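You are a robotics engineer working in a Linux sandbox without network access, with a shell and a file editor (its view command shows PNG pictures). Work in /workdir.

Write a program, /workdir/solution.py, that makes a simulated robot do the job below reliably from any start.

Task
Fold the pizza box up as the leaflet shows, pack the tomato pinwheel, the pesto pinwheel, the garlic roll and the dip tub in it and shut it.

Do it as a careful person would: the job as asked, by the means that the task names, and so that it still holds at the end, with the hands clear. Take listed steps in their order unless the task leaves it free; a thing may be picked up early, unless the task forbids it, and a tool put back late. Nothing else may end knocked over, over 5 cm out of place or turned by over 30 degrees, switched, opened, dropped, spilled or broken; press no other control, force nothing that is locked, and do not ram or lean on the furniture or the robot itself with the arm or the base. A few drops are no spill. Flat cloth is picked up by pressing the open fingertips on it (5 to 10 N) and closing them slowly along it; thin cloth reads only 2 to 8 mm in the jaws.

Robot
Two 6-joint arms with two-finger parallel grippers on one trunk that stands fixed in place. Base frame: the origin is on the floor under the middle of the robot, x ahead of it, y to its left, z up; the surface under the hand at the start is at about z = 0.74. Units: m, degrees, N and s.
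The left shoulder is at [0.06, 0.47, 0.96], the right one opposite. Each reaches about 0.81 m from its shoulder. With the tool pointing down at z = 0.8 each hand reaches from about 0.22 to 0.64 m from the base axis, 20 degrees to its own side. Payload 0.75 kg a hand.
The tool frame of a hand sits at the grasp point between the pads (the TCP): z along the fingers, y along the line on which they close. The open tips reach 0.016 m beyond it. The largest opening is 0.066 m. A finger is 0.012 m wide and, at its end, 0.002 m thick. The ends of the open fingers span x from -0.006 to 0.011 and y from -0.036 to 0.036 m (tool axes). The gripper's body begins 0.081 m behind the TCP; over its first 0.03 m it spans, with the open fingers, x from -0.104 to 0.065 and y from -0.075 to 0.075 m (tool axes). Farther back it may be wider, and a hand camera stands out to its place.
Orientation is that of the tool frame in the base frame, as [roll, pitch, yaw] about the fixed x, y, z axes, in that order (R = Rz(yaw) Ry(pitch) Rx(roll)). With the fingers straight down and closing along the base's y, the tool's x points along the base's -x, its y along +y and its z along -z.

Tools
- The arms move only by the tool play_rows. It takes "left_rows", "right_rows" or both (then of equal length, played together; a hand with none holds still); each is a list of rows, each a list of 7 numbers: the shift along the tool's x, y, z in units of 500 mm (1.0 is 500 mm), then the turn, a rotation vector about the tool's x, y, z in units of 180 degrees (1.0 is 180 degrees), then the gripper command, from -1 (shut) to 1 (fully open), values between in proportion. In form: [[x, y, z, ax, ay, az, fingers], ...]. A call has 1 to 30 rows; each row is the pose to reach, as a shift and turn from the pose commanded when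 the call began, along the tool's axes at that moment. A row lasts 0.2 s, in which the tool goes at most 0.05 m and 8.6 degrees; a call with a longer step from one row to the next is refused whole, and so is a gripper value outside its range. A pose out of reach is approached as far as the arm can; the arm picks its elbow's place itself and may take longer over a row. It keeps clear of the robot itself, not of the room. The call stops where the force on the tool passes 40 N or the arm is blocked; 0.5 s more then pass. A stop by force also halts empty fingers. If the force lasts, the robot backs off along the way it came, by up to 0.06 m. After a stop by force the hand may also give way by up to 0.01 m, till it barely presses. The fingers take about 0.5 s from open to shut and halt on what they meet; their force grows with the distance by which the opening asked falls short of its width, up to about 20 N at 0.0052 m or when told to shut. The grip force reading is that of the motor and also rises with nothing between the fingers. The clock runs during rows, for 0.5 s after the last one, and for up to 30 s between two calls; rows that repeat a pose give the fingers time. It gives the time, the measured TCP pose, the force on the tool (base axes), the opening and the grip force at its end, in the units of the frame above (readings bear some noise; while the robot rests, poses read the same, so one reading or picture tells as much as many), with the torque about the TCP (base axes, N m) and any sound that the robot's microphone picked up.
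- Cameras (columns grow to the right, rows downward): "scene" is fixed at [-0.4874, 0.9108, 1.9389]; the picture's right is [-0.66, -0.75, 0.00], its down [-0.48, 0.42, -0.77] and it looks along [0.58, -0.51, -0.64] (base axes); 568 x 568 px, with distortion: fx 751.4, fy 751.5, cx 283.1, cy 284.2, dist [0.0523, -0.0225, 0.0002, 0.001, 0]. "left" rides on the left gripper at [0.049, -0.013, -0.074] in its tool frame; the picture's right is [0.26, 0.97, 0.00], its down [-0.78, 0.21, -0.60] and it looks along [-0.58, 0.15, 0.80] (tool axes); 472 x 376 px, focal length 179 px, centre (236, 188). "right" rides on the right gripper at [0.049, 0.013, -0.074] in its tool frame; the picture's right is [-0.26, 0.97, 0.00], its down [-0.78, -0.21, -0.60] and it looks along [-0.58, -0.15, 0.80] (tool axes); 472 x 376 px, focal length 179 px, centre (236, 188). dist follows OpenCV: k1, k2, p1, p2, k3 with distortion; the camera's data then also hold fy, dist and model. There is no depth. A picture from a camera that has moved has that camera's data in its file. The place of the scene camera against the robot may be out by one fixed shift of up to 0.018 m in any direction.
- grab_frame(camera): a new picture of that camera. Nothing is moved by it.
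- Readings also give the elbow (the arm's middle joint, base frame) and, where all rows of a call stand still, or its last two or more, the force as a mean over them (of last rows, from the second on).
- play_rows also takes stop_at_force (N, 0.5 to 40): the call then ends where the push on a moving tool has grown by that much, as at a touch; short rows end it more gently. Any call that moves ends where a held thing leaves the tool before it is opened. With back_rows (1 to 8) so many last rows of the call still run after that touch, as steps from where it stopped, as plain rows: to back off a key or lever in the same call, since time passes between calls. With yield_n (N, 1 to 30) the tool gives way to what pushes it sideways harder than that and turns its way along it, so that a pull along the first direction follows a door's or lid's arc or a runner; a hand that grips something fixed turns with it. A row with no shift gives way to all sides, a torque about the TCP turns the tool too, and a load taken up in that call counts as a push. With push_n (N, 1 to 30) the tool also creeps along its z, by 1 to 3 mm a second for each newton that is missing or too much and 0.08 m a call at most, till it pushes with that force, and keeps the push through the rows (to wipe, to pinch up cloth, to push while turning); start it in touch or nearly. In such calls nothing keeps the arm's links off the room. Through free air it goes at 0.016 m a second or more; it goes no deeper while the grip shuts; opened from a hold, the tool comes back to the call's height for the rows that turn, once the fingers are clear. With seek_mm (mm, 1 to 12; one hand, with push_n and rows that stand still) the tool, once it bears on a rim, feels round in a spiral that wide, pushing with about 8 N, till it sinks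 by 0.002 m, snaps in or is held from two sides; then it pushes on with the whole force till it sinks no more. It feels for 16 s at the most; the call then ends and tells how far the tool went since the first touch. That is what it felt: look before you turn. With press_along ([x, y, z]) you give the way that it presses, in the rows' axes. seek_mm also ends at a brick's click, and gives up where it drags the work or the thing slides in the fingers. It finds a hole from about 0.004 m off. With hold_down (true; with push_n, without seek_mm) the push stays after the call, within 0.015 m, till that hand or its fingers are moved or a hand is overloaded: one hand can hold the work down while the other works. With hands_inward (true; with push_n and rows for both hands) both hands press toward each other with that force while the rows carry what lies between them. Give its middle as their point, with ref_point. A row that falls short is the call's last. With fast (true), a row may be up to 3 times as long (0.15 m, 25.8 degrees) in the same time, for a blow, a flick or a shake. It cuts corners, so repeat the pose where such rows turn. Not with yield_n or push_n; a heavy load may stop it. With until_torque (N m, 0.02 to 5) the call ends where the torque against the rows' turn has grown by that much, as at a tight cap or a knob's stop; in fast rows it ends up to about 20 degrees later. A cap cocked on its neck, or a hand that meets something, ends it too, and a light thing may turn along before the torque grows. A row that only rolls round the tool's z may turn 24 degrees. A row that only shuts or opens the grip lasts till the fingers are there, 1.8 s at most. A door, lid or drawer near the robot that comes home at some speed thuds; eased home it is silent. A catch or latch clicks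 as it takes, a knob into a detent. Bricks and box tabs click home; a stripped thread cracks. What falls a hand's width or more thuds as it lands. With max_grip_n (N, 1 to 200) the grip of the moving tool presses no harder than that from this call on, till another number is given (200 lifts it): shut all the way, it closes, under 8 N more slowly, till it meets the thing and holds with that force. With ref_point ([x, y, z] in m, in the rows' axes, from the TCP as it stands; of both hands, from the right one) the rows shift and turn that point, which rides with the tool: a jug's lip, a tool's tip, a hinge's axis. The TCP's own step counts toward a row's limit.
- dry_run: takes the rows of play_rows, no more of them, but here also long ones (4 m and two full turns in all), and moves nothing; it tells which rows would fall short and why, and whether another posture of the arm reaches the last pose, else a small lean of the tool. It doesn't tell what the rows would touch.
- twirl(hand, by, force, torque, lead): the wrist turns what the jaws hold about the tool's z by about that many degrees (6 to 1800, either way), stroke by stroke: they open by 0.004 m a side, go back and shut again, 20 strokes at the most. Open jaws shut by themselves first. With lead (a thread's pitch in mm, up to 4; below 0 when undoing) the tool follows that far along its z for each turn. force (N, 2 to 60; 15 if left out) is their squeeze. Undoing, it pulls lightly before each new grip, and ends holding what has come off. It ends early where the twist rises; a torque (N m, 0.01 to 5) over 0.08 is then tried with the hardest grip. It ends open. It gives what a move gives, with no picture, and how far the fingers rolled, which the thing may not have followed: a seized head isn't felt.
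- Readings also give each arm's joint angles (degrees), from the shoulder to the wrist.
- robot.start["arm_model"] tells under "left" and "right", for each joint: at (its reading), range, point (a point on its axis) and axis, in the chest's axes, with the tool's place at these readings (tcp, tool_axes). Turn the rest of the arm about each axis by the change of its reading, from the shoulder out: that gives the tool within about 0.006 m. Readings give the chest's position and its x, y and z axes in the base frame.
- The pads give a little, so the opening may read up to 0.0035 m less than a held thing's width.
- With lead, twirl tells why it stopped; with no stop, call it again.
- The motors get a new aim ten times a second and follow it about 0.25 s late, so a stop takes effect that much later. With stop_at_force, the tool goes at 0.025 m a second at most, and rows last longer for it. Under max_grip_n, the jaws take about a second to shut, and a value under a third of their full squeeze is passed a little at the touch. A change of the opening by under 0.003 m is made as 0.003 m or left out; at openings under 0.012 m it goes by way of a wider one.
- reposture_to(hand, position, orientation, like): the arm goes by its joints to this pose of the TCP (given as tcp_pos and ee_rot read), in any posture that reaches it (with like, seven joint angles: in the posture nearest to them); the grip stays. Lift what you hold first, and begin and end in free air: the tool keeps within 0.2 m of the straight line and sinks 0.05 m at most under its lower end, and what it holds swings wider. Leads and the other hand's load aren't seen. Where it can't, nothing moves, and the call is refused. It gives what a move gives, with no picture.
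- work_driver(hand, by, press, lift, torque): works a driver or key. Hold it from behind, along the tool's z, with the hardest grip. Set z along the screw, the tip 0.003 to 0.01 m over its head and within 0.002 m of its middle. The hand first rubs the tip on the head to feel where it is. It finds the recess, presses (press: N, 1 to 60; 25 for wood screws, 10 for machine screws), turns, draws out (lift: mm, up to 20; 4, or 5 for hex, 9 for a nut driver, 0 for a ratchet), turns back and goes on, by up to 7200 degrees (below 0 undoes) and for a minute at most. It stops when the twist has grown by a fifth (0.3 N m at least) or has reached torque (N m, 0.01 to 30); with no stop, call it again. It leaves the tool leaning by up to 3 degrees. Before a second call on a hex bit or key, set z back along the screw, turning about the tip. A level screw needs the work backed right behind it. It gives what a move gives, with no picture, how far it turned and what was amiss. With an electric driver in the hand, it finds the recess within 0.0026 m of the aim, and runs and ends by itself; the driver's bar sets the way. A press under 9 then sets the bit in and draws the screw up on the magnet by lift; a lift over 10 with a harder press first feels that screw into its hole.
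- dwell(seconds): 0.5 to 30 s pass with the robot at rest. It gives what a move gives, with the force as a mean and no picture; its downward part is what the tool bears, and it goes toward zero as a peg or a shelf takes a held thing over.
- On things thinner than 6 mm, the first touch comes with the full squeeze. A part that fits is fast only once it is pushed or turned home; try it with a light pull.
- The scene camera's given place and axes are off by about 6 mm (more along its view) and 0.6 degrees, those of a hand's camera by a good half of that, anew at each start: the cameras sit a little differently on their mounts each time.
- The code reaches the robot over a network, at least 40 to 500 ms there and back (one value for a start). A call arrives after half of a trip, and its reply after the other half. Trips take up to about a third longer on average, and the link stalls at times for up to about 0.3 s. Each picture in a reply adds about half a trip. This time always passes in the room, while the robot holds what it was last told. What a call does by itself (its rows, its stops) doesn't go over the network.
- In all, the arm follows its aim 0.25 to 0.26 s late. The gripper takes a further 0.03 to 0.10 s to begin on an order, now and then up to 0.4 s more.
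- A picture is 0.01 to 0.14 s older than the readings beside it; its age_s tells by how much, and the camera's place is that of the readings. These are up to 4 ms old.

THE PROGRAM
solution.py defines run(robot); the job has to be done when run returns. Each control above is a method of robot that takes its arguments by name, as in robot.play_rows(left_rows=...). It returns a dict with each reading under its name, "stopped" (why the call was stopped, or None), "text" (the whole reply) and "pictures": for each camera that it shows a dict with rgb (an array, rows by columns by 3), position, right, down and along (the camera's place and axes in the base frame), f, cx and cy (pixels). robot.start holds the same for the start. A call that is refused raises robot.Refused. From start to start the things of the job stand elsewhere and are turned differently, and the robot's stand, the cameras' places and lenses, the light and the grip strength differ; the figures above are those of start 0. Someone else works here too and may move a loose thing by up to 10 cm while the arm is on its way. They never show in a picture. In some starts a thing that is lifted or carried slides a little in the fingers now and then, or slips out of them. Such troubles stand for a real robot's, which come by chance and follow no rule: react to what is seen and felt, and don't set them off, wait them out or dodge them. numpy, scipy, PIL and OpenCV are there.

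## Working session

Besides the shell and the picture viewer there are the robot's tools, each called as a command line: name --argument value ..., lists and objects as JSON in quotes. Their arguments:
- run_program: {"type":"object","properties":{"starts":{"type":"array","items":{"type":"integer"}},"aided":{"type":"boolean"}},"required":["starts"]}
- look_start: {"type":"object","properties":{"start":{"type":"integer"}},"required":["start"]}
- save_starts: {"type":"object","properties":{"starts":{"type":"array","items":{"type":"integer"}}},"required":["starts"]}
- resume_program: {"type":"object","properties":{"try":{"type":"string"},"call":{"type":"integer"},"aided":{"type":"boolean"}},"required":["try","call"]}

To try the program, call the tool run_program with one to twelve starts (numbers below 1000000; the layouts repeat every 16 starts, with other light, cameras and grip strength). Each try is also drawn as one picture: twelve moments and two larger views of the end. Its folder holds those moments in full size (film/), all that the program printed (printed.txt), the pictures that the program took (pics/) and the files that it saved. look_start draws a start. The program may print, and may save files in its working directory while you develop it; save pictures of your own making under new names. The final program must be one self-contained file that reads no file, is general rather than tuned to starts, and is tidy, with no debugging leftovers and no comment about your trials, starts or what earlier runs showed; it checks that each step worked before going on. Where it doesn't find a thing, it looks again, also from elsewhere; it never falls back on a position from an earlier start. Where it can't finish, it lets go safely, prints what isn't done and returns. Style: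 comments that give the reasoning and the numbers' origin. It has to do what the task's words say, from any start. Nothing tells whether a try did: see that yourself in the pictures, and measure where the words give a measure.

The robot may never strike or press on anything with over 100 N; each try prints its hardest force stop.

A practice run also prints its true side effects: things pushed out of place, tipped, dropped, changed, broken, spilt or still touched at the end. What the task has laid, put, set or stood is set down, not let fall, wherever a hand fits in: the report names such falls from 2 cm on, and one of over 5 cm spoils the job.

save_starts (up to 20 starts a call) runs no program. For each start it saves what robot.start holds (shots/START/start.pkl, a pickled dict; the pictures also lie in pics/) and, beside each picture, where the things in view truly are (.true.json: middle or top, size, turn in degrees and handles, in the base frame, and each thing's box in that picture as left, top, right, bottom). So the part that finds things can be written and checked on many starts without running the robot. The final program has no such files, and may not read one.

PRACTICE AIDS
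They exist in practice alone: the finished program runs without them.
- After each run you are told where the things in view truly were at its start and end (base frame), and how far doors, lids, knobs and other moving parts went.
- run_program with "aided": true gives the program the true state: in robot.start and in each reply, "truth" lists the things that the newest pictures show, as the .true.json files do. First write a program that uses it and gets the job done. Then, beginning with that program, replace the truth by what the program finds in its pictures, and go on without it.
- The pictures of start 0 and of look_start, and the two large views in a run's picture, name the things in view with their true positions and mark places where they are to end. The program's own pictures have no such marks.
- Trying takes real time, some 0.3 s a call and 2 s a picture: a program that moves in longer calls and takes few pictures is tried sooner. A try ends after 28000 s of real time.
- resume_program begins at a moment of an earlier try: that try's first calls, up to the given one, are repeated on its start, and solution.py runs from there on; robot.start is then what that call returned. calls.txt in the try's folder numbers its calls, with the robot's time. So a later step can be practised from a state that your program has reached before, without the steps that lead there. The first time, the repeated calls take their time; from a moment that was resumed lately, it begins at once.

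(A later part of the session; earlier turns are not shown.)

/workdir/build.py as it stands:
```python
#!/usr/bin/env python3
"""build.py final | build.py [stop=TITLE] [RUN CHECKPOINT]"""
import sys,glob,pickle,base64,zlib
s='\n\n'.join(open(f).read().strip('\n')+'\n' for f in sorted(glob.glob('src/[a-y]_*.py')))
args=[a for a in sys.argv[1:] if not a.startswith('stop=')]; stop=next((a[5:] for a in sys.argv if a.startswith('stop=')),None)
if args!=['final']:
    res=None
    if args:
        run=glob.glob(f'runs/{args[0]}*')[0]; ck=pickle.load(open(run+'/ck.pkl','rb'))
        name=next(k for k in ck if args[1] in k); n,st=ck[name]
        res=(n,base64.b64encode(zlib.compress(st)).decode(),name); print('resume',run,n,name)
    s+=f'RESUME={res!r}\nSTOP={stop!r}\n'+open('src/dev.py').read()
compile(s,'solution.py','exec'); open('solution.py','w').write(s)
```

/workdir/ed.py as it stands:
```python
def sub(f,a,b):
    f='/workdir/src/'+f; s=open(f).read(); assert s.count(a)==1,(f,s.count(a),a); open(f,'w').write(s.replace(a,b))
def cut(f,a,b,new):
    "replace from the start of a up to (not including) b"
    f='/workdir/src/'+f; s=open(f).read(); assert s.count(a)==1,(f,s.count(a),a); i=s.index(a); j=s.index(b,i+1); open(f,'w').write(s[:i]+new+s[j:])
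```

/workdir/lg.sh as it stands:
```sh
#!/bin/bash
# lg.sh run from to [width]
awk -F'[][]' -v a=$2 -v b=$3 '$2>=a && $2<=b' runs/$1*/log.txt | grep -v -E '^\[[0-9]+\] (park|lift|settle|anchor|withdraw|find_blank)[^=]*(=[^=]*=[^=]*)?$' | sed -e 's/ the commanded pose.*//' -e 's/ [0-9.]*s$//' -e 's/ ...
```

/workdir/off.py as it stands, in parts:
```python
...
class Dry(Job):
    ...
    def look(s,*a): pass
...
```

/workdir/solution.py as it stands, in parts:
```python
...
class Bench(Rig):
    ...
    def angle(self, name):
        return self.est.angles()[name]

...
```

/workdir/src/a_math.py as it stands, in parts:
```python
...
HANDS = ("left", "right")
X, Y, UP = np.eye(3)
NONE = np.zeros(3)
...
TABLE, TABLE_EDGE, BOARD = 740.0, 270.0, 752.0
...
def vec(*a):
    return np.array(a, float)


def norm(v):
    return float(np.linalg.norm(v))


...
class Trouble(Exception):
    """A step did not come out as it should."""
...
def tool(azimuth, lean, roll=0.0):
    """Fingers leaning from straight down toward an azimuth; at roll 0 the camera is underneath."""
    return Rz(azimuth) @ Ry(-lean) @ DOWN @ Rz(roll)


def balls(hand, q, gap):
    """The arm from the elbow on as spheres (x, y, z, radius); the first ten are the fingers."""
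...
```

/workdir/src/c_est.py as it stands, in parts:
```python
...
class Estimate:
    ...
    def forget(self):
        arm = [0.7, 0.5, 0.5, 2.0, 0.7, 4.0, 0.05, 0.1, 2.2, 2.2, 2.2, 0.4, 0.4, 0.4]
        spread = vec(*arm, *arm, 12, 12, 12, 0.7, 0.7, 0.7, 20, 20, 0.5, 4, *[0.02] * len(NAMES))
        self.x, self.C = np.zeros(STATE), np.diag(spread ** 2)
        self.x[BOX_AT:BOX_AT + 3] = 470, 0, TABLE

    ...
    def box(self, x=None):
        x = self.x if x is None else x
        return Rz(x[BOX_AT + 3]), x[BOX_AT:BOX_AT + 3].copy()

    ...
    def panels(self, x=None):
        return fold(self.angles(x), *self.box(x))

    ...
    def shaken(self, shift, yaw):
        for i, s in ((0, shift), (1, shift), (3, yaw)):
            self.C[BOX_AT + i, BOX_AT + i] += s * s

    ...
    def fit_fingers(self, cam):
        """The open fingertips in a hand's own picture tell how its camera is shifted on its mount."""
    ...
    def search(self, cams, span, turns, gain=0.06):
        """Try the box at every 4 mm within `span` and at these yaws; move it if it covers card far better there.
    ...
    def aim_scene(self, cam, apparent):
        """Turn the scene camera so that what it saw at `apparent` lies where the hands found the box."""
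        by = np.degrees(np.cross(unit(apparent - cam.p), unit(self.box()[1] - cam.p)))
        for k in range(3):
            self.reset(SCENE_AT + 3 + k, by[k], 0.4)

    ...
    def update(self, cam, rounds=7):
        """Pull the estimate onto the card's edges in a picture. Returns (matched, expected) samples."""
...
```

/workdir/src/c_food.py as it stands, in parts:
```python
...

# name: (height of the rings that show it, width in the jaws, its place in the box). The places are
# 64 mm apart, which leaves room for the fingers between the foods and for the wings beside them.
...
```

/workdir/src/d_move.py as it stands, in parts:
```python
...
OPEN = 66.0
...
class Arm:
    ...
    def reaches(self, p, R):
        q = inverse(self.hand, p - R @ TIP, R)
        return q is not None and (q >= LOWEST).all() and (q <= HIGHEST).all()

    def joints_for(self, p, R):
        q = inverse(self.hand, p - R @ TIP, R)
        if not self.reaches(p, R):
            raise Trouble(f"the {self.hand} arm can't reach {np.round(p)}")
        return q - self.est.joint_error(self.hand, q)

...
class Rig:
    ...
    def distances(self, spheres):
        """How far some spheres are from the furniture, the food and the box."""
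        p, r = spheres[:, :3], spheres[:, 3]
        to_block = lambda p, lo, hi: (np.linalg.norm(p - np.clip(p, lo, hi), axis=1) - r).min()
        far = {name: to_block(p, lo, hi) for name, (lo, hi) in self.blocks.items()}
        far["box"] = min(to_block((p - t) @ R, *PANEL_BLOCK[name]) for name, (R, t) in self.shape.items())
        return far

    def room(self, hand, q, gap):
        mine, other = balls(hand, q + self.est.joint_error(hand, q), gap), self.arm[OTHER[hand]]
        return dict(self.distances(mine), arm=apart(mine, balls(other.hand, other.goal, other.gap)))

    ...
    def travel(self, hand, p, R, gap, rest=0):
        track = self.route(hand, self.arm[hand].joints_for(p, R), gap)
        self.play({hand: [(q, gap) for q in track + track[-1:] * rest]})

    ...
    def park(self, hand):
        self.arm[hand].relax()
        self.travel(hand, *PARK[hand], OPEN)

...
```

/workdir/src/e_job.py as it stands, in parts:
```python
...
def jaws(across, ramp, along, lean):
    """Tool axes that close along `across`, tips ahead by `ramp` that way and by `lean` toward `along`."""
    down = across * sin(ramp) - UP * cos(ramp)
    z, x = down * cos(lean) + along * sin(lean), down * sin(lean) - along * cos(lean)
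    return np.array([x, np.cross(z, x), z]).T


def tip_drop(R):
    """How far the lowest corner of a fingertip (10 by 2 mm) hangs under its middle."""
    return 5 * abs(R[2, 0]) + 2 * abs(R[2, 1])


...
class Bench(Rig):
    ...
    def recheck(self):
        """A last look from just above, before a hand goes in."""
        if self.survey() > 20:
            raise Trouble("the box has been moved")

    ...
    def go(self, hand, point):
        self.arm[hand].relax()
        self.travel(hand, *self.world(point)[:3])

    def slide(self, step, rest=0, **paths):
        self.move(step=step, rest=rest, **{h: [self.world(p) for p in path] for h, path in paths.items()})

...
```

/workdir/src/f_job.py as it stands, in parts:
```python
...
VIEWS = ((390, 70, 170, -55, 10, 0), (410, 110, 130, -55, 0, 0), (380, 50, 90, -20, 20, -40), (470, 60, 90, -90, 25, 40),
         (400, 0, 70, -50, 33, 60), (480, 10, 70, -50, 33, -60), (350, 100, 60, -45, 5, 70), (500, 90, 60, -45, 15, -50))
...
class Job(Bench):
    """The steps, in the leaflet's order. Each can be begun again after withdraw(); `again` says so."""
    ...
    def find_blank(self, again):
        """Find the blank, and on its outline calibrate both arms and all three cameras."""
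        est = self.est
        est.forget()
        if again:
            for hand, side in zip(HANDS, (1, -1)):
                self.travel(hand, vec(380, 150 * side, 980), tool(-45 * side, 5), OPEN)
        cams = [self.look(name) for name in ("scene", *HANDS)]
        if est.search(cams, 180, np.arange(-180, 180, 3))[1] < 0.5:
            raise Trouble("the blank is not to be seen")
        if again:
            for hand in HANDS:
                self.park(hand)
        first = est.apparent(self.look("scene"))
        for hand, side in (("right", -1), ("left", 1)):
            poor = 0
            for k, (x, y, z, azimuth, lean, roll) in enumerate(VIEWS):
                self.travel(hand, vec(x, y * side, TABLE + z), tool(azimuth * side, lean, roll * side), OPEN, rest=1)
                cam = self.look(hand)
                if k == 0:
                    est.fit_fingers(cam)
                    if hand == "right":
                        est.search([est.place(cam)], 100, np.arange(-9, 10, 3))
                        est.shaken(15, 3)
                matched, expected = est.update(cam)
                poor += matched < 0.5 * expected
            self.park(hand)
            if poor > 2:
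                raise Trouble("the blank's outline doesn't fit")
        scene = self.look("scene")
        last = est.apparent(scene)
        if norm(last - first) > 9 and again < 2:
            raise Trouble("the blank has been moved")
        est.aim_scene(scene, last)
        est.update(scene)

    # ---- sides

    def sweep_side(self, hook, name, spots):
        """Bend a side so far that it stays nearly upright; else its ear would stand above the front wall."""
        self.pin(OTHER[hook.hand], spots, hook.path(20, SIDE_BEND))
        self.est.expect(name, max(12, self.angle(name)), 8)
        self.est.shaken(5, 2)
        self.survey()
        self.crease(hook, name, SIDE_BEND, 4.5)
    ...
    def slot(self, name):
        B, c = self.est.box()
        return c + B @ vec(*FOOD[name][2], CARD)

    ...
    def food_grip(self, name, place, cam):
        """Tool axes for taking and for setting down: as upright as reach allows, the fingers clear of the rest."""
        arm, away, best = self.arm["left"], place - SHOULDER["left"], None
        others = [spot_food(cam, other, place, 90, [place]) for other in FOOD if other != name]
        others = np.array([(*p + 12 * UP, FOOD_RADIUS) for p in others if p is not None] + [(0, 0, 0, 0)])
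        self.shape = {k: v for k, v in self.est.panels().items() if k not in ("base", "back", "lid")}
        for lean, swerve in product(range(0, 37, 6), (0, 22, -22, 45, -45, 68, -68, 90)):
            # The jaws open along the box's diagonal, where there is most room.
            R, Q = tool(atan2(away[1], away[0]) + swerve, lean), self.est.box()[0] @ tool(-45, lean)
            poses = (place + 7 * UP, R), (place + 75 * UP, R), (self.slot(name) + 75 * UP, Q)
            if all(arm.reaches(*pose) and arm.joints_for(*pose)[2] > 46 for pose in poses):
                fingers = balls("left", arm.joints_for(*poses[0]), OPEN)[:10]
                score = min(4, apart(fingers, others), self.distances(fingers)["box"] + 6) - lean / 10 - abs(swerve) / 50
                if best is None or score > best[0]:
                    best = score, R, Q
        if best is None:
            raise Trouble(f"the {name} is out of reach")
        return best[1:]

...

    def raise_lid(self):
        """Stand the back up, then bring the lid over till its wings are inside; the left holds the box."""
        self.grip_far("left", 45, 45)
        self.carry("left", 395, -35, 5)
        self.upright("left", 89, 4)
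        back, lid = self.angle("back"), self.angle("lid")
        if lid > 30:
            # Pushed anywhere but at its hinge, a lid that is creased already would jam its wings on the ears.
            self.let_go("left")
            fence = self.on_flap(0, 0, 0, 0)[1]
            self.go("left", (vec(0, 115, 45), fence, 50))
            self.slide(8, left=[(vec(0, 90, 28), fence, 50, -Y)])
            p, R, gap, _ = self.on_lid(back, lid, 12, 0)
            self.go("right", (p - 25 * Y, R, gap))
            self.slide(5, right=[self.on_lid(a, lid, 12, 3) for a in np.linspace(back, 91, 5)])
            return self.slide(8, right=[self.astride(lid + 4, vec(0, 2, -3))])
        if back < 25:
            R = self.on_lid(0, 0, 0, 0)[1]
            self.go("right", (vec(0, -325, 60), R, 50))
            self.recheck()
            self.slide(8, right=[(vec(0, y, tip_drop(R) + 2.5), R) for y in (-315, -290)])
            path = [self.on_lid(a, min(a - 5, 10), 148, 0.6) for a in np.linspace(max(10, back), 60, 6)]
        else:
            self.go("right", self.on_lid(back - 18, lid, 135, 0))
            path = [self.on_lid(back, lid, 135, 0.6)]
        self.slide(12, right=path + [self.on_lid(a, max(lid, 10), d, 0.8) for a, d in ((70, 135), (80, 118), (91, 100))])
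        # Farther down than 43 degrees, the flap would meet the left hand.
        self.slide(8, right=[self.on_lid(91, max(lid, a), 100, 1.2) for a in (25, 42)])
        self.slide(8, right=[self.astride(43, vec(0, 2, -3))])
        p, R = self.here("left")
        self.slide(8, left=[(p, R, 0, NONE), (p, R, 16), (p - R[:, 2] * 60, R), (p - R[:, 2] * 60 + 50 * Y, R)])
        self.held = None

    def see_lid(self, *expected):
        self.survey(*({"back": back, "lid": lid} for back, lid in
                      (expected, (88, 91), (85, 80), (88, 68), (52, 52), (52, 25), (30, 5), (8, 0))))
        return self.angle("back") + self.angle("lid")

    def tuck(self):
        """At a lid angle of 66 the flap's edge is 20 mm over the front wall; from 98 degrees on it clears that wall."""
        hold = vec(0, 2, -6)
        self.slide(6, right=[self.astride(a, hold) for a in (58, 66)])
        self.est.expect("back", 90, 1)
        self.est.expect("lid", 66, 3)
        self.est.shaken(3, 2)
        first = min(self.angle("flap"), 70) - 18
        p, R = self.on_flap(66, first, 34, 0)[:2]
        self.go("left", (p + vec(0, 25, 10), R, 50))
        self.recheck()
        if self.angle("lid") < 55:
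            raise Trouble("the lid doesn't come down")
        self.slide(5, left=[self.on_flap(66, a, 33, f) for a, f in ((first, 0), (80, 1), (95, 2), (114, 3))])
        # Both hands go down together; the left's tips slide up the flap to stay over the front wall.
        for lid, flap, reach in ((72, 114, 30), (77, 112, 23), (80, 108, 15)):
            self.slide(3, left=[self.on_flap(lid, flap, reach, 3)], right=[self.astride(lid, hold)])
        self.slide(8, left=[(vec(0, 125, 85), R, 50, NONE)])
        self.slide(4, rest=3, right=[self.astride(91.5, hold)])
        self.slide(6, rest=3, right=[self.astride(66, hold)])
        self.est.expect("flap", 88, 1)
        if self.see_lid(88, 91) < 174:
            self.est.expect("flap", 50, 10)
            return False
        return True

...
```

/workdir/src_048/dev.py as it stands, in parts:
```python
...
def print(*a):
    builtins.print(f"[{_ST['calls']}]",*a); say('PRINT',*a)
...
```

```bash
cd /workdir && python3 - <<'E'
from ed import *
sub('c_est.py','arm = [0.7, 0.5, 0.5, 2.0, 0.7, 4.0, 0.05, 0.1, 2.2, 2.2, 2.2, 0.4, 0.4, 0.4]','arm = [0.8, 0.5, 0.5, 2.2, 1.3, 3.0, 0.05, 0.1, 3, 3, 3, 0.4, 0.4, 0.4]')
cut('f_job.py','''        est.forget()
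''','''    # ---- sides''','''        est.forget()
        before = self.look("scene")
        for hand, side in zip(HANDS, (1, -1)):
            self.travel(hand, vec(380, 150 * side, TABLE + 240), tool(-45 * side, 5), OPEN, rest=1)
        cams = [self.look(hand) for hand in HANDS]
        if est.search([before, *cams], 180, np.arange(-180, 180, 3))[1] < 0.5:
            raise Trouble("the blank is not to be seen")
        # The hands' cameras are off by less than the scene's.
        est.search(cams, 32, np.arange(-6, 7, 2), gain=0)
        est.shaken(12, 2)
        self.park("left")
        for hand, side in (("right", -1), ("left", 1)):
            poor = 0
            for k, (x, y, z, azimuth, lean, roll) in enumerate(VIEWS):
                self.travel(hand, vec(x, y * side, TABLE + z), tool(azimuth * side, lean, roll * side), OPEN, rest=1)
                cam = self.look(hand)
                if k == 0:
                    est.fit_fingers(cam)
                matched, expected = est.update(cam)
                poor += matched < 0.5 * expected
            self.park(hand)
            if poor > 2:
                raise Trouble("the blank's outline doesn't fit")
        scene = self.look("scene")
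        apparent = est.apparent(scene)
        if norm(apparent - est.apparent(before)) > 9 and again < 2:
            raise Trouble("the blank has been moved")
        est.aim_scene(scene, apparent)
        est.update(scene)

''')
cut('c_food.py','# name: (height','FOOD_RADIUS','''# name: (height of the rings that show it, width in the jaws, its place in the box, the hand's azimuth there).
# The places are 62 mm apart, which leaves room for the wings beside them. The jaws open along a diagonal,
# where there is most room; at the back it is the one that passes between the ears.
FOOD = {"tomato pinwheel": (23, 52, (31, -32), -45), "pesto pinwheel": (23, 52, (-31, -32), 45),
        "garlic roll": (15, 42, (31, 30), -45), "dip tub": (29, 46, (-31, 30), -45)}
''')
sub('f_job.py','''            # The jaws open along the box's diagonal, where there is most room.
''','')
sub('f_job.py','self.est.box()[0] @ tool(-45, lean)','self.est.box()[0] @ tool(FOOD[name][3], lean)')
sub('f_job.py','''    def raise_lid(self):''','''    def square_ears(self):
        """A back ear that a finger has brushed stays out, and the back would jam under it. So push both in."""
        R = jaws(X, 0, Y, 25)
        self.go("right", (vec(0, -118, 80), R, OPEN))
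        self.recheck()
        self.slide(8, rest=1, right=[(vec(0, -116, 28), R), (vec(0, -95, 28), R), (vec(0, -76, 28), R, OPEN, 3 * Y)])
        self.slide(10, right=[(vec(0, -100, 30), R, OPEN, NONE), (vec(0, -112, 90), R)])

    def raise_lid(self):''')
sub('f_job.py','''        if back < 25:
            R = self.on_lid''','''        if back < 25:
            self.square_ears()
            R = self.on_lid''')
E
cat > t10.py <<'E'
from off import *
for lean in (0,6,12,18,24,30,36):
  for n in FOOD:
    j=Dry(425,55,-12,front=90,top=90,inner=90,near=90,far=90,back=8,flap=67,near_wing=97,far_wing=97,near_back_ear=93,far_back_ear=93,near_front_ear=90,far_front_ear=90)
    Q=j.est.box()[0]@tool(FOOD[n][3],lean); p=j.slot(n)+UP*(5+tip_drop(Q))
    a=j.arm['left']
    if not(a.reaches(p,Q) and a.reaches(p+70*UP,Q)): print(lean,n,'out'); continue
    q=a.joints_for(p,Q); j.shape={k:v for k,v in j.est.panels().items() if k!='base'}
    b=balls('left',q,FOOD[n][1]+9)
    ears={k:v for k,v in j.shape.items() if 'back ear' in k}
    d=j.distances(b[:10])['box'],j.distances(b[10:])['box']; j.shape=ears
    print(lean,n,np.round(q),np.round(a.joints_for(p+70*UP,Q)[2]),np.round(d),'ears',round(j.distances(b)['box']))
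E
OMP_NUM_THREADS=1 python3 t10.py; OMP_NUM_THREADS=1 python3 off.py | sed -n '/shutting/,$p'
```

```text
0 tomato pinwheel out
0 pesto pinwheel [-53.  54.  61.   0.  65. -86.] 59.0 [ 3. 39.] ears 14
0 garlic roll [-44.  57.  54.   0.  69.  13.] 52.0 [ 3. 38.] ears 62
0 dip tub [-48.  46.  76.   0.  58.   9.] 74.0 [ 4. 38.] ears 60
6 tomato pinwheel [-49.  61.  47.  -1.  66.   8.] 44.0 [ 3. 41.] ears 14
6 pesto pinwheel [-55.  53.  62.   7.  65. -91.] 60.0 [-0. 38.] ears 10
6 garlic roll [-44.  52.  64.  -2.  58.  14.] 62.0 [ 2. 37.] ears 68
6 dip tub [-48.  43.  83.  -1.  48.  10.] 81.0 [ 1. 37.] ears 65
12 tomato pinwheel [-49.  55.  59.  -2.  54.   9.] 57.0 [ 7. 42.] ears 13
12 pesto pinwheel [-58.  54.  62.  13.  65. -96.] 60.0 [-3. 32.] ears 5
12 garlic roll [-43.  48.  73.  -4.  47.  16.] 71.0 [-1. 31.] ears 72
12 dip tub [-47.  40.  90.  -3.  38.  12.] 88.0 [-3. 31.] ears 70
18 tomato pinwheel [-48.  51.  68.  -4.  43.  11.] 66.0 [10. 43.] ears 14
18 pesto pinwheel [ -60.   54.   62.   20.   66. -101.] 60.0 [-7. 26.] ears 1
18 garlic roll [-43.  45.  80.  -7.  37.  19.] 79.0 [-5. 22.] ears 75
18 dip tub [-47.  37.  96.  -7.  29.  15.] 95.0 [-6. 25.] ears 74
24 tomato pinwheel [-48.  48.  76.  -7.  32.  14.] 75.0 [13. 39.] ears 15
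24 pesto pinwheel [ -62.   55.   61.   26.   68. -106.] 60.0 [-10.  20.] ears -4
24 garlic roll [-42.  43.  87. -13.  28.  25.] 86.0 [-8. 14.] ears 78
24 dip tub [-46.  36. 102. -13.  19.  22.] 101.0 [-10.  20.] ears 78
30 tomato pinwheel [-48.  46.  82. -12.  22.  19.] 82.0 [16. 30.] ears 16
30 pesto pinwheel [ -64.   57.   60.   32.   71. -110.] 59.0 [-14.  17.] ears -8
30 garlic roll [-41.  41.  93. -25.  19.  37.] 92.0 [-12.   6.] ears 81
30 dip tub [-46.  35. 107. -32.  11.  42.] 106.0 [-13.  16.] ears 81
36 tomato pinwheel [-47.  45.  88. -26.  13.  34.] 88.0 [18. 23.] ears 18
36 pesto pinwheel [ -66.   59.   58.   37.   73. -114.] 58.0 [-18.  16.] ears -12
36 garlic roll [-41.  40.  98. -54.  12.  66.] 98.0 [-15.  -3.] ears 84
36 dip tub [-45.  34. 111. -99.   7. 108.] 111.0 [-17.  15.] ears 84
shutting the lid
   l pinch<grip_far 12 [-26  56  63 -52  60 103] arm 463 body-box=9
   l carry<raise_lid 13 [-37  49  79 -63  36  95] arm 394 body-box=9
   l upright<raise_lid 2 [-37  49  78 -63  37  95] arm 394 body-box=9
   r raise_lid<shut 11 [  -1   37  114   60   54 -144] arm 336 body-box=6
   r raise_lid<shut 29 [  31   22  103   58   49 -101] arm 128 body-box=-0
   l raise_lid<shut 17 [-28  36  96 -65  41 105] arm 115 body-box=9
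   r tuck<<genexpr> 9 [49 44 72 -1 66 45] arm 103 body-box=2
   r tuck<<genexpr> 12 [40 33 92 28 44 17] arm 103 body-box=3
2126
```

```bash
cd /workdir && python3 build.py 059_start42 'the flap'
```

```text
resume runs/059_start42 303 the flap
```

resume_program --try "059_start42" --call 303 --aided true

```text
start 42: the program ran to its end; ended at 864 s after 95 calls; force stops 0; side effects: none; picture: runs/060_start42/film.png
truly, at the start (base frame, m): pizza box middle [0.412, -0.052, 0.741], turned -162.0 degrees; tomato pinwheel middle [0.396, 0.335, 0.764], turned -83.0 degrees; pizza box inside top [0.412, -0.053, 0.743], turned -162.0 degrees; pesto pinwheel middle [0.476, 0.371, 0.764], turned 47.0 degrees; garlic roll middle [0.507, 0.289, 0.767], turned -113.0 degrees; dip tub middle [0.585, 0.325, 0.767], turned -113.0 degrees; serving board middle [0.49, 0.33, 0.746], turned -113.0 degrees; pizza box right front ear middle [0.276, 0.023, 0.741], turned to -0.0 degrees (shut 90.0, open 0.0); pizza box right side middle [0.31, -0.084, 0.741], turned to 0.0 degrees (shut 90.0, open 0.0); pizza box front wall middle [0.378, 0.055, 0.741], turned to -0.0 degrees (shut 90.0, open 0.0); pizza box wall top middle [0.369, 0.082, 0.741], turned to -0.0 degrees (shut 90.0, open 0.0); pizza box inner wall middle [0.361, 0.108, 0.741], turned to 0.0 degrees (shut 90.0, open 0.0); pizza box right back ear middle [0.344, -0.19, 0.741], turned to 0.0 degrees (shut 90.0, open 0.0); pizza box back wall middle [0.446, -0.158, 0.741], turned to -0.0 degrees (shut 90.0, open 0.0); pizza box left front ear middle [0.479, 0.088, 0.741], turned to -0.0 degrees (shut 90.0, open 0.0); pizza box left side middle [0.513, -0.019, 0.741], turned to 0.0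 degrees (shut 90.0, open 0.0)
truly, at the end (base frame, m): pizza box middle [0.399, -0.025, 0.741], turned -176.0 degrees; pizza box inside top [0.399, -0.026, 0.743], turned -176.0 degrees; serving board middle [0.49, 0.33, 0.746], turned -113.0 degrees; pizza box right back ear middle [0.352, -0.111, 0.767], turned to 90.8 degrees (shut 90.0, open 0.0); pizza box back wall middle [0.406, -0.112, 0.767], turned to 87.5 degrees (shut 90.0, open 0.0); pizza box wall top middle [0.392, 0.059, 0.792], turned to 88.3 degrees (shut 90.0, open 0.0); pizza box front wall middle [0.392, 0.062, 0.767], turned to 89.4 degrees (shut 90.0, open 0.0); pizza box inner wall middle [0.393, 0.055, 0.767], turned to 90.9 degrees (shut 90.0, open 0.0); pizza box lid flap middle [0.393, 0.05, 0.774], turned to 88.1 degrees (shut 90.0, open 0.0); pizza box lid middle [0.399, -0.032, 0.793], turned to 91.4 degrees (shut 90.0, open 0.0); pizza box right lid wing middle [0.325, -0.034, 0.774], turned to 97.0 degrees (shut 90.0, open 0.0); pizza box right side middle [0.317, -0.031, 0.767], turned to 89.4 degrees (shut 90.0, open 0.0)
truly, parts that move: pizza box right front ear turns from 90 (shut) to 0 (open) degrees: -0 at the start, -16.6 to 156.2 on the way, 89.6 at the end; pizza box right side turns from 90 (shut) to 0 (open) degrees: 0 at the start, -4.3 to 142.4 on the way, 89.4 at the end; pizza box front wall turns from 90 (shut) to 0 (open) degrees: -0 at the start, -0 to 90.7 on the way, 89.4 at the end; pizza box wall top turns from 90 (shut) to 0 (open) degrees: -0 at the start, -0 to 97.6 on the way, 88.3 at the end; pizza box inner wall turns from 90 (shut) to 0 (open) degrees: 0 at the start, 0 to 113.6 on the way, 90.9 at the end; pizza box right back ear turns from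 90 (shut) to 0 (open) degrees: 0 at the start, -16.5 to 172 on the way, 90.8 at the end; pizza box back wall turns from 90 (shut) to 0 (open) degrees: -0 at the start, -1.9 to 90.6 on the way, 87.5 at the end; pizza box left front ear turns from 90 (shut) to 0 (open) degrees: -0 at the start, -11.5 to 141.4 on the way, 89.6 at the end
[398] The box is folded, packed and shut.
```

```bash
cd /workdir && ./lg.sh 060_start42 303 420 150 | grep -v 'F=[0-9]*  $' | grep -v 'done packing'
```

```text
[304] park<pack r1 w=65.8 F=7 pizza=[427,60,741,-12] nw=97 back=8 fw=91 nbe=92 fbe=93 flap=67 near=89 far=90 top=88 
[305] park<pack l26 w=65.8 F=8 nfe=90 front=89 inner=91 ffe=90 
[308]    survey est [424.7  56.1 -12.6] err [-2.3 -3.9 -0.6] 
[310]    food tomato pinwheel [398. 332. 752.] err [ 2. -3.]
[312]    food tomato pinwheel [398. 333. 752.] err [ 2. -2.]
[315] pack l28 w=51.9 F=15 
[316] pack l12 w=51.9 F=5 
[321]    food pesto pinwheel [478. 367. 752.] err [ 2. -4.]
[323]    food pesto pinwheel [478. 366. 752.] err [ 2. -5.]
[326] pack l30 w=52.1 F=15 
[327] pack l12 w=52.1 F=7 
[332]    food garlic roll [507. 285. 752.] err [ 0. -4.]
[334]    food garlic roll [506. 284. 752.] err [-1. -5.]
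[336] pack l4 w=44.2 F=4 
[337] pack l21 w=44.2 F=16 
[338] pack l12 w=44.2 F=4 
[343]    food dip tub [585. 320. 752.] err [ 0. -5.]
[345]    food dip tub [585. 320. 752.] err [ 0. -5.]
[348] pack l26 w=45.8 F=11 
[349] pack l12 w=45.8 F=4 
[356]    survey est [424.7  55.9 -12.6] err [-2.3 -4.1 -0.6] 
[358] carry<raise_lid l13 w=2.0 F=11 pizza=[399,-29,742,4] 
[363]    survey est [395.  -33.7   4.2] err [-3.  -3.7 -0.8] 
[364] square_ears<raise_lid r14 w=65.6 F=9 nbe=108 fbe=108 
[365] square_ears<raise_lid r10 w=65.8 F=6 nbe=93 fbe=93 
[369]    survey est [394.7 -33.7   4.3] err [-2.3 -3.7 -0.7] 
[371] raise_lid<shut r29 w=49.7 F=8 lid=10 back=90 
[372] raise_lid<shut r8 w=49.5 F=9 lid=42 
[375] tuck<<genexpr> r9 w=65.1 F=10 lid=66 
[379]    survey est [394.8 -31.    4.5] err [-2.2 -3.  -0.5] 
[380] tuck<<genexpr> l15 w=49.7 F=12 flap=122 
[381] tuck<<genexpr> l6 w=49.7 F=3 r6 w=65.1 F=16 lid=72 flap=127 
[382] tuck<<genexpr> l4 w=49.7 F=2 r4 w=65.1 F=14 lid=77 
[383] tuck<<genexpr> l3 w=49.7 F=9 r3 w=64.9 F=17 lid=80 
[384] tuck<<genexpr> l7 w=49.7 F=9 flap=96 
[385] tuck<<genexpr> r9 w=65.3 F=14 pizza=[400,-25,741,5] lid=91 flap=89 
[386] tuck<<genexpr> r12 w=65.1 F=10 
[389]    survey est [394.9 -30.1   4.4] err [-4.1 -5.1  0.4] 
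[391] shut  
[394]    survey est [395.3 -28.    3.9] err [-3.7 -3.  -0.1] 
[394] == done shutting the lid t 846.1 front=89 top=88 inner=91 back=88 lid=91 flap=88 far=90 ffe=90 fbe=92 fw=91 near=89 nfe=90 nbe=92 nw=97
[398] PRINT The box is folded, packed and shut.
```

```bash
cd /workdir && python3 - <<'E'
from ed import *
sub('f_job.py','''(52, 25), (30, 5), (8, 0))))''','''(52, 25), (30, 5), (8, 0), (12, 60), (12, 110))))''')
sub('f_job.py','''        # Farther down than 43 degrees, the flap would meet the left hand.
''','''        self.est.shaken(3, 2)
        self.see_lid(90, 10)
        if self.angle("back") < 70:
            raise Trouble("the back doesn't rise")
        # Farther down than 43 degrees, the flap would meet the left hand.
''')
E
python3 build.py 059_start42 'dip tub'; cat >> solution.py <<'E'
_sq=Job.square_ears
def _skip(s):
    Job.square_ears=_sq
Job.square_ears=_skip
STOP='shutting'
E
```

```text
resume runs/059_start42 352 packing the dip tub
```

resume_program --try "059_start42" --call 352 --aided true

```text
start 42: the program ran to its end; ended at 882 s after 59 calls; force stops 0; side effects: none; picture: runs/061_start42/film.png
truly, at the start (base frame, m): pizza box middle [0.412, -0.052, 0.741], turned -162.0 degrees; tomato pinwheel middle [0.396, 0.335, 0.764], turned -83.0 degrees; pizza box inside top [0.412, -0.053, 0.743], turned -162.0 degrees; pesto pinwheel middle [0.476, 0.371, 0.764], turned 47.0 degrees; garlic roll middle [0.507, 0.289, 0.767], turned -113.0 degrees; dip tub middle [0.585, 0.325, 0.767], turned -113.0 degrees; serving board middle [0.49, 0.33, 0.746], turned -113.0 degrees; pizza box right front ear middle [0.276, 0.023, 0.741], turned to -0.0 degrees (shut 90.0, open 0.0); pizza box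 right side middle [0.31, -0.084, 0.741], turned to 0.0 degrees (shut 90.0, open 0.0); pizza box front wall middle [0.378, 0.055, 0.741], turned to -0.0 degrees (shut 90.0, open 0.0); pizza box wall top middle [0.369, 0.082, 0.741], turned to -0.0 degrees (shut 90.0, open 0.0); pizza box inner wall middle [0.361, 0.108, 0.741], turned to 0.0 degrees (shut 90.0, open 0.0); pizza box right back ear middle [0.344, -0.19, 0.741], turned to 0.0 degrees (shut 90.0, open 0.0); pizza box back wall middle [0.446, -0.158, 0.741], turned to -0.0 degrees (shut 90.0, open 0.0); pizza box left front ear middle [0.479, 0.088, 0.741], turned to -0.0 degrees (shut 90.0, open 0.0); pizza box left side middle [0.513, -0.019, 0.741], turned to 0.0 degrees (shut 90.0, open 0.0)
truly, at the end (base frame, m): pizza box middle [0.401, -0.033, 0.741], turned -177.0 degrees; pizza box inside top [0.401, -0.035, 0.743], turned -177.0 degrees; pizza box wall top middle [0.396, 0.05, 0.792], turned to 87.8 degrees (shut 90.0, open 0.0); pizza box front wall middle [0.396, 0.053, 0.767], turned to 89.4 degrees (shut 90.0, open 0.0); pizza box lid flap middle [0.397, 0.042, 0.771], turned to 87.1 degrees (shut 90.0, open 0.0); pizza box inner wall middle [0.397, 0.046, 0.767], turned to 91.3 degrees (shut 90.0, open 0.0); pizza box lid middle [0.402, -0.04, 0.791], turned to 92.6 degrees (shut 90.0, open 0.0); pizza box back wall middle [0.406, -0.121, 0.767], turned to 87.5 degrees (shut 90.0, open 0.0); pizza box right back ear middle [0.352, -0.12, 0.767], turned to 89.4 degrees (shut 90.0, open 0.0); pizza box left lid wing middle [0.478, -0.033, 0.772], turned to 91.0 degrees (shut 90.0, open 0.0); pizza box right lid wing middle [0.327, -0.041, 0.772], turned to 96.9 degrees (shut 90.0, open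 0.0); pizza box left side middle [0.483, -0.029, 0.767], turned to 89.5 degrees (shut 90.0, open 0.0); pizza box right side middle [0.32, -0.038, 0.767], turned to 89.5 degrees (shut 90.0, open 0.0); serving board middle [0.49, 0.33, 0.746], turned -113.0 degrees; leaflet middle [0.793, 0.055, 0.873], turned -80.0 degrees
truly, parts that move: pizza box right front ear turns from 90 (shut) to 0 (open) degrees: -0 at the start, -0 to 89.6 on the way, 89.6 at the end; pizza box right side turns from 90 (shut) to 0 (open) degrees: 0 at the start, 0 to 89.5 on the way, 89.5 at the end; pizza box front wall turns from 90 (shut) to 0 (open) degrees: -0 at the start, -0 to 90.5 on the way, 89.4 at the end; pizza box wall top turns from 90 (shut) to 0 (open) degrees: -0 at the start, -0 to 88.4 on the way, 87.8 at the end; pizza box inner wall turns from 90 (shut) to 0 (open) degrees: 0 at the start, 0 to 91.3 on the way, 91.3 at the end; pizza box right back ear turns from 90 (shut) to 0 (open) degrees: 0 at the start, 0 to 128.7 on the way, 89.4 at the end; pizza box back wall turns from 90 (shut) to 0 (open) degrees: -0 at the start, -0 to 91.4 on the way, 87.5 at the end; pizza box left front ear turns from 90 (shut) to 0 (open) degrees: -0 at the start, -0 to -0 on the way, -0 at the end
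[368] shutting the lid: the back doesn't rise
```

```bash
cd /workdir && ./lg.sh 061_start42 352 520 150 | grep -v 'F=[0-9]*  $' | head -50
```

```text
[353] pinch<grip_far l15 w=38.1 F=5 pizza=[427,60,741,-12] top=88 near=89 inner=91 nfe=90 front=89 far=90 nbe=77 fbe=93 back=8 nw=97 
[355] survey<survey flap=67 
[356]    survey est [424.9  55.9 -12.7] err [-2.1 -4.1 -0.7] nbe=92/77
[358] carry<raise_lid l13 w=2.0 F=12 pizza=[398,-28,742,4] 
[360] raise_lid<shut r24 w=49.7 F=4 fw=91 
[363]    survey est [394.3 -32.7   4.3] err [-2.7 -3.7 -0.7] nbe=92/77
[365] raise_lid<shut r29 w=49.7 F=9 nbe=128 fbe=133 nw=107 lid=108 fw=105 
[368]    survey est [395.3 -30.8   4. ] err [-2.7 -3.8 -1. ] back=12/8 fbe=93/133 fw=88/105 nbe=92/129 nw=95/107
[368] PRINT shutting the lid: the back doesn't rise
[370] withdraw<withdraw r5 w=65.8 F=9 nbe=94 fbe=95 nw=97 lid=88 fw=92 
[371] park<withdraw r16 w=65.8 F=8 back=12 
[372] park<withdraw l19 w=66.0 F=7 lid=58 
[375]    survey est [393.9 -31.1   3.4] err [-3.1 -3.1 -0.6] 
[378]    survey est [393.9 -31.    3.4] err [-3.1 -3.  -0.6] 
[382]    survey est [393.9 -31.    3.4] err [-3.1 -3.  -0.6] flap=63/66
[388] raise_lid<shut l4 w=49.7 F=9 pizza=[398,-36,741,5] 
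[389] raise_lid<shut r21 w=49.7 F=8 back=6 
[390] raise_lid<shut r25 w=49.7 F=34 pizza=[402,-28,741,6] nbe=115 fbe=115 back=91 lid=-17 
[391] raise_lid<shut r20 w=64.9 F=9 pizza=[403,-35,741,4] nbe=95 fbe=95 lid=63 
[392] tuck<<genexpr> r6 w=64.9 F=13 lid=66 
[396]    survey est [399.  -36.8   3.6] err [-2.  -2.8 -0.4] nbe=92/95
[397] tuck<<genexpr> l18 w=49.7 F=11 flap=122 
[398] tuck<<genexpr> l6 w=49.7 F=3 r6 w=64.9 F=14 lid=73 
[399] tuck<<genexpr> l4 w=49.7 F=3 r4 w=64.9 F=14 lid=78 
[400] tuck<<genexpr> l3 w=49.7 F=10 r3 w=64.9 F=14 lid=81 
[401] tuck<<genexpr> l7 w=49.7 F=8 flap=95 
[402] tuck<<genexpr> r9 w=64.9 F=15 flap=89 lid=91 
[403] tuck<<genexpr> r12 w=64.7 F=10 nbe=91 fbe=91 back=88 
[406]    survey est [398.8 -36.8   3.4] err [-2.2 -3.8  0.4] 
[408] shut  
[411]    survey est [397.6 -36.5   2.9] err [-3.4 -3.5 -0.1] 
[411] == done shutting the lid t 877.2 front=89 top=88 inner=91 back=88 lid=93 flap=87 far=90 fbe=91 fw=91 near=90 nfe=90 nbe=89 nw=97
```

```bash
cd /workdir && ls && wc -l src/*.py && cat build.py && cat sm.sh
```

```text
build.py
ed.py
ex.sh
lg.sh
lib.py
mont.py
off.py
old_exp
pics
pv.py
runs
shots
sm.sh
solution.py
src
src_048
src_old
start0
t1.py
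t10.py
t2.py
t3.py
t4.py
t5.py
t6.py
t7.py
t8.py
t9.py
v
  144 src/a_math.py
  113 src/b_box.py
  293 src/c_est.py
   53 src/c_food.py
  271 src/d_move.py
   87 src/dev.py
  249 src/e_job.py
  598 src/f_job.py
 1808 total
#!/usr/bin/env python3
"""build.py final | build.py [stop=TITLE] [RUN CHECKPOINT]"""
import sys,glob,pickle,base64,zlib
s='\n\n'.join(open(f).read().strip('\n')+'\n' for f in sorted(glob.glob('src/[a-y]_*.py')))
args=[a for a in sys.argv[1:] if not a.startswith('stop=')]; stop=next((a[5:] for a in sys.argv if a.startswith('stop=')),None)
if args!=['final']:
    res=None
    if args:
        run=glob.glob(f'runs/{args[0]}*')[0]; ck=pickle.load(open(run+'/ck.pkl','rb'))
        name=next(k for k in ck if args[1] in k); n,st=ck[name]
        res=(n,base64.b64encode(zlib.compress(st)).decode(),name); print('resume',run,n,name)
    s+=f'RESUME={res!r}\nSTOP={stop!r}\n'+open('src/dev.py').read()
compile(s,'solution.py','exec'); open('solution.py','w').write(s)
#!/bin/bash
# summary of a run: troubles, stops and the last state
for d in runs/$1*; do echo "== $d $(grep -c . $d/calls.txt) calls"; grep -E 'PRINT|Error|passed its limit|out of reach' $d/log.txt | grep -v '!!' | cut -c1-130; grep '== done' $d/log.txt | tail -1 | cut -c1-200; done
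```

```bash
cd /workdir && cat src/a_math.py src/b_box.py
```

```text
import re
from contextlib import suppress
from copy import deepcopy
from functools import partial
from itertools import product

import cv2
import numpy as np
from numpy.lib.stride_tricks import sliding_window_view
from scipy.ndimage import binary_erosion, map_coordinates
from scipy.signal import fftconvolve
from scipy.spatial.transform import Rotation

# Lengths are millimetres and angles degrees throughout; only the calls to the robot use metres.
HANDS = ("left", "right")
X, Y, UP = np.eye(3)
NONE = np.zeros(3)
# The table's top and near edge in the base frame, and the top of the 12 mm serving board.
TABLE, TABLE_EDGE, BOARD = 740.0, 270.0, 752.0


def turn(vec):
    return cv2.Rodrigues(np.radians(np.asarray(vec, float)))[0]


def turn_vec(R):
    return Rotation.from_matrix(R).as_rotvec(degrees=True)


def Rx(a):
    return turn([a, 0, 0])


def Ry(a):
    return turn([0, a, 0])


def Rz(a):
    return turn([0, 0, a])


def vec(*a):
    return np.array(a, float)


def norm(v):
    return float(np.linalg.norm(v))


def unit(v):
    return np.asarray(v, float) / norm(v)


def cos(a):
    return np.cos(np.radians(a))


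def sin(a):
    return np.sin(np.radians(a))


def atan2(y, x):
    return np.degrees(np.arctan2(y, x))


def wrap(a):
    return (a + 180) % 360 - 180


class Trouble(Exception):
    """A step did not come out as it should."""


# ---------------------------------------------------------------- the arm

# Link lengths from robot.start["arm_model"], with all joints turned back to zero.
UPPER = vec(59.55, 0, 300)
FORE = 300.0
WRIST_TO_TCP = 199.7
DOWN = np.diag([-1.0, 1.0, -1.0])
SHOULDER = {"left": vec(60, 470, 960), "right": vec(60, -470, 960)}


def forward(hand, q):
    """TCP, tool axes and the six joints' axes and points."""
    s = SHOULDER[hand]
    R0 = Rz(q[0])
    elbow = s + R0 @ Ry(q[1]) @ UPPER
    R2 = R0 @ Ry(q[1] + q[2])
    wrist = elbow + R2[:, 2] * FORE
    R3 = R2 @ Rz(q[3])
    R = R3 @ Ry(q[4]) @ Rz(q[5])
    axes = np.array([UP, R0[:, 1], R0[:, 1], R2[:, 2], R3[:, 1], R[:, 2]])
    return wrist + R[:, 2] * WRIST_TO_TCP, R, axes, np.array([s, s, elbow, wrist, wrist, wrist])


def inverse(hand, p, R):
    """The joints for a tool pose (elbow up, wrist bent down), or None out of reach."""
    w = p - R[:, 2] * WRIST_TO_TCP - SHOULDER[hand]
    a, skew = norm(UPPER), atan2(UPPER[0], UPPER[2])
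    c = (w @ w - a * a - FORE * FORE) / (2 * a * FORE)
    if c > 0.9995:
        return None
    bend = np.degrees(np.arccos(c))
    q0 = atan2(w[1], w[0])
    q1 = atan2(np.hypot(w[0], w[1]), w[2]) - atan2(FORE * sin(bend), a + FORE * c) - skew
    M = (Rz(q0) @ Ry(q1 + bend + skew)).T @ R
    q4 = np.degrees(np.arccos(np.clip(M[2, 2], -1, 1)))
    return vec(q0, q1, bend + skew, atan2(M[1, 2], M[0, 2]), q4, atan2(M[2, 1], -M[2, 0]))


def weight_torque(hand, q):
    """Rough torque of the arm's own weight on each joint (N m): three lumps, upper arm to hand."""
    _, R, axes, at = forward(hand, q)
    torque = np.zeros(6)
    for last, kg, c in ((1, 0.8, 0.3 * at[1] + 0.7 * at[2]), (2, 0.75, 0.4 * at[2] + 0.6 * at[3]),
                        (5, 0.9, at[3] + 90 * R[:, 2] - 12 * R[:, 0])):
        arm = (c - at[:last + 1]) / 1000
        torque[:last + 1] += 9.81 * kg * (axes[:last + 1, 1] * arm[:, 0] - axes[:last + 1, 0] * arm[:, 1])
    return torque


def tool(azimuth, lean, roll=0.0):
    """Fingers leaning from straight down toward an azimuth; at roll 0 the camera is underneath."""
    return Rz(azimuth) @ Ry(-lean) @ DOWN @ Rz(roll)


def balls(hand, q, gap):
    """The arm from the elbow on as spheres (x, y, z, radius); the first ten are the fingers."""
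    p, R, _, at = forward(hand, q)
    lens = 13 if hand == "right" else -13
    local = [(x, s * (gap / 2 + y), z, r) for x, y, z, r in
             ((2.5, 2, 12, 5), (2, 5, 0, 9), (1, 9, -15, 13), (0, 12, -32, 18), (0, 15, -55, 24)) for s in (1, -1)]
    local += [(0, y, -91, 25) for y in (-56, -28, 0, 28, 56)]
    local += [(50, lens, -82, 13), (-50, 0, -125, 16), (-88, 0, -116, 30), (-6, 0, -128, 32), (0, 0, -165, 28)]
    local = np.array(local, float)
    fore = [np.r_[at[3] + (at[2] - at[3]) * k / FORE, r] for k, r in ((0, 32), (50, 42), (95, 42), (150, 30), (210, 30), (255, 32), (300, 42))]
    return np.r_[np.c_[local[:, :3] @ R.T + p, local[:, 3]], fore]


def apart(a, b):
    return float((np.linalg.norm(a[:, None, :3] - b[:, :3], axis=2) - a[:, None, 3] - b[:, 3]).min())


# ---------------------------------------------------------------- the box

# Box frame: origin on the table under the middle of the base, +y toward the front wall, -y toward
# the lid, +x toward the side that is far from the robot. Outlines are those of the flat blank.
CARD = 3.0


def mirror(outline):
    return [(-x, y) for x, y in outline[::-1]]


def both(half):
    return half + mirror(half)


def blank():
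    """name: (parent, a point of its crease, the crease's axis for folding inward, outline)."""
    panels = {
        "base": (None, (0, 0), (0, 0), both([(81.5, -86.5), (81.5, 86.5)])),
        "front": ("base", (0, 86.5), (1, 0), both([(81.6, 86.5), (81.6, 136.5)])),
        "top": ("front", (0, 136.5), (1, 0), both([(78, 136.5), (78, 143.6)])),
        "inner": ("top", (0, 143.6), (1, 0),
                  both([(78, 143.6), (75.5, 192), (62, 192), (60, 195), (29, 195), (27, 192)])),
        "back": ("base", (0, -86.5), (-1, 0), both([(81.4, -136.6), (81.4, -86.5)])),
        "lid": ("back", (0, -136.6), (-1, 0), both([(77.2, -299), (77.3, -136.6)])),
        "flap": ("lid", (0, -299), (-1, 0), both([(60, -340.3), (71, -299)])),
    }
    for s, side in ((1, "far"), (-1, "near")):
        f = (lambda outline: outline) if s > 0 else mirror
        panels[side] = ("base", (81.5 * s, 0), (0, -s),
                        f([(81.5, -83.3), (131.5, -83.3), (131.5, 83.3), (81.5, 83.3)]))
        panels[side + " front ear"] = (side, (0, 83.3), (1, 0), f(
            [(84.9, 83.3), (129.7, 83.3), (129.7, 123.8), (119, 142.4), (84.9, 142.4)]))
        panels[side + " back ear"] = (side, (0, -83.3), (-1, 0), f(
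            [(84.9, -139.4), (119.2, -139.4), (129.7, -120), (129.7, -83.3), (84.9, -83.3)]))
        panels[side + " wing"] = ("lid", (77.3 * s, 0), (0, -s), f(
            [(77.3, -291), (117.9, -275.5), (118, -188), (109.8, -169.3), (101.4, -156.6),
             (93.5, -148.6), (86, -143.3), (77.3, -141.8)]))
    return {k: (v[0], vec(*v[1], CARD / 2), vec(*v[2], 0), np.array(v[3], float)) for k, v in panels.items()}


PANELS = blank()
NAMES = list(PANELS)
PANEL_BLOCK = {k: (np.r_[v[3].min(0), 0], np.r_[v[3].max(0), CARD]) for k, v in PANELS.items()}
# The outlines in short steps, so that they can be drawn even where a corner lies behind a camera.
RIMS = {k: np.array([(*p, CARD / 2) for a, b in zip(v[3], np.roll(v[3], -1, 0))
                     for p in np.linspace(a, b, 8, endpoint=False)]) for k, v in PANELS.items()}
SLOT = [(26.8, 77), (26.8, 81.5), (63.2, 81.5), (63.2, 77)]


def inside(outline, p):
    a, b = outline[:, None], np.roll(outline, -1, 0)[:, None]
    across = (a[..., 1] > p[:, 1]) != (b[..., 1] > p[:, 1])
    x = a[..., 0] + (b[..., 0] - a[..., 0]) * (p[:, 1] - a[..., 1]) / (b[..., 1] - a[..., 1] + 1e-9)
    return (across & (p[:, 0] < x)).sum(0) % 2 == 1


def face_samples():
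    """Points spread evenly over each panel, from a 10 mm lattice that is askew to its edges."""
    P = np.array([(x, y, CARD / 2) for x, y in product(range(-380, 380, 10), repeat=2)]) @ Rz(31.7).T
    return {name: P[inside(panel[3], P)] for name, panel in PANELS.items()}


def edge_samples():
    """Points every 4 mm along the panels' rims: panel, place, outward normal, the panel beyond a crease."""
    rims = [(n, PANELS[n][3]) for n in NAMES] + [("base", np.array(s)) for s in (SLOT, mirror(SLOT))]
    panel, place, normal, beyond = [], [], [], []
    for name, outline in rims:
        for a, b in zip(outline, np.roll(outline, -1, 0)):
            length = norm(b - a)
            if length < 4:
                continue
            count, t = max(1, int(length / 4)), (b - a) / length
            p = a + np.outer(1.5 + (np.arange(count) + 0.5) / count * (length - 3), t)
            n = vec(t[1], -t[0])
            other = np.full(count, -1)
            for k, m in enumerate(NAMES):
                if m != name:
                    other[inside(PANELS[m][3], p + n)] = k
            panel += [NAMES.index(name)] * count
            place += list(p)
            normal += [n] * count
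            beyond += list(other)
    return np.array(panel), np.array(place), np.array(normal), np.array(beyond)


FACES = face_samples()
EDGE_PANEL, EDGE_PLACE, EDGE_NORMAL, EDGE_BEYOND = edge_samples()


def ancestry():
    moves = np.zeros((len(NAMES), len(NAMES)), bool)
    for i, name in enumerate(NAMES):
        while name != "base":
            moves[i, NAMES.index(name)] = True
            name = PANELS[name][0]
    return moves


MOVED_BY = ancestry()


def fold(angles, R=np.eye(3), t=np.zeros(3)):
    """For each panel the map (R, t) from the flat blank to its folded place."""
    out = {"base": (R, t)}
    for name, (parent, pivot, axis, _) in PANELS.items():
        if parent:
            Rp, tp = out[parent]
            Q = turn(axis * angles.get(name, 0.0))
            out[name] = (Rp @ Q, tp + Rp @ (pivot - Q @ pivot))
    return out
```

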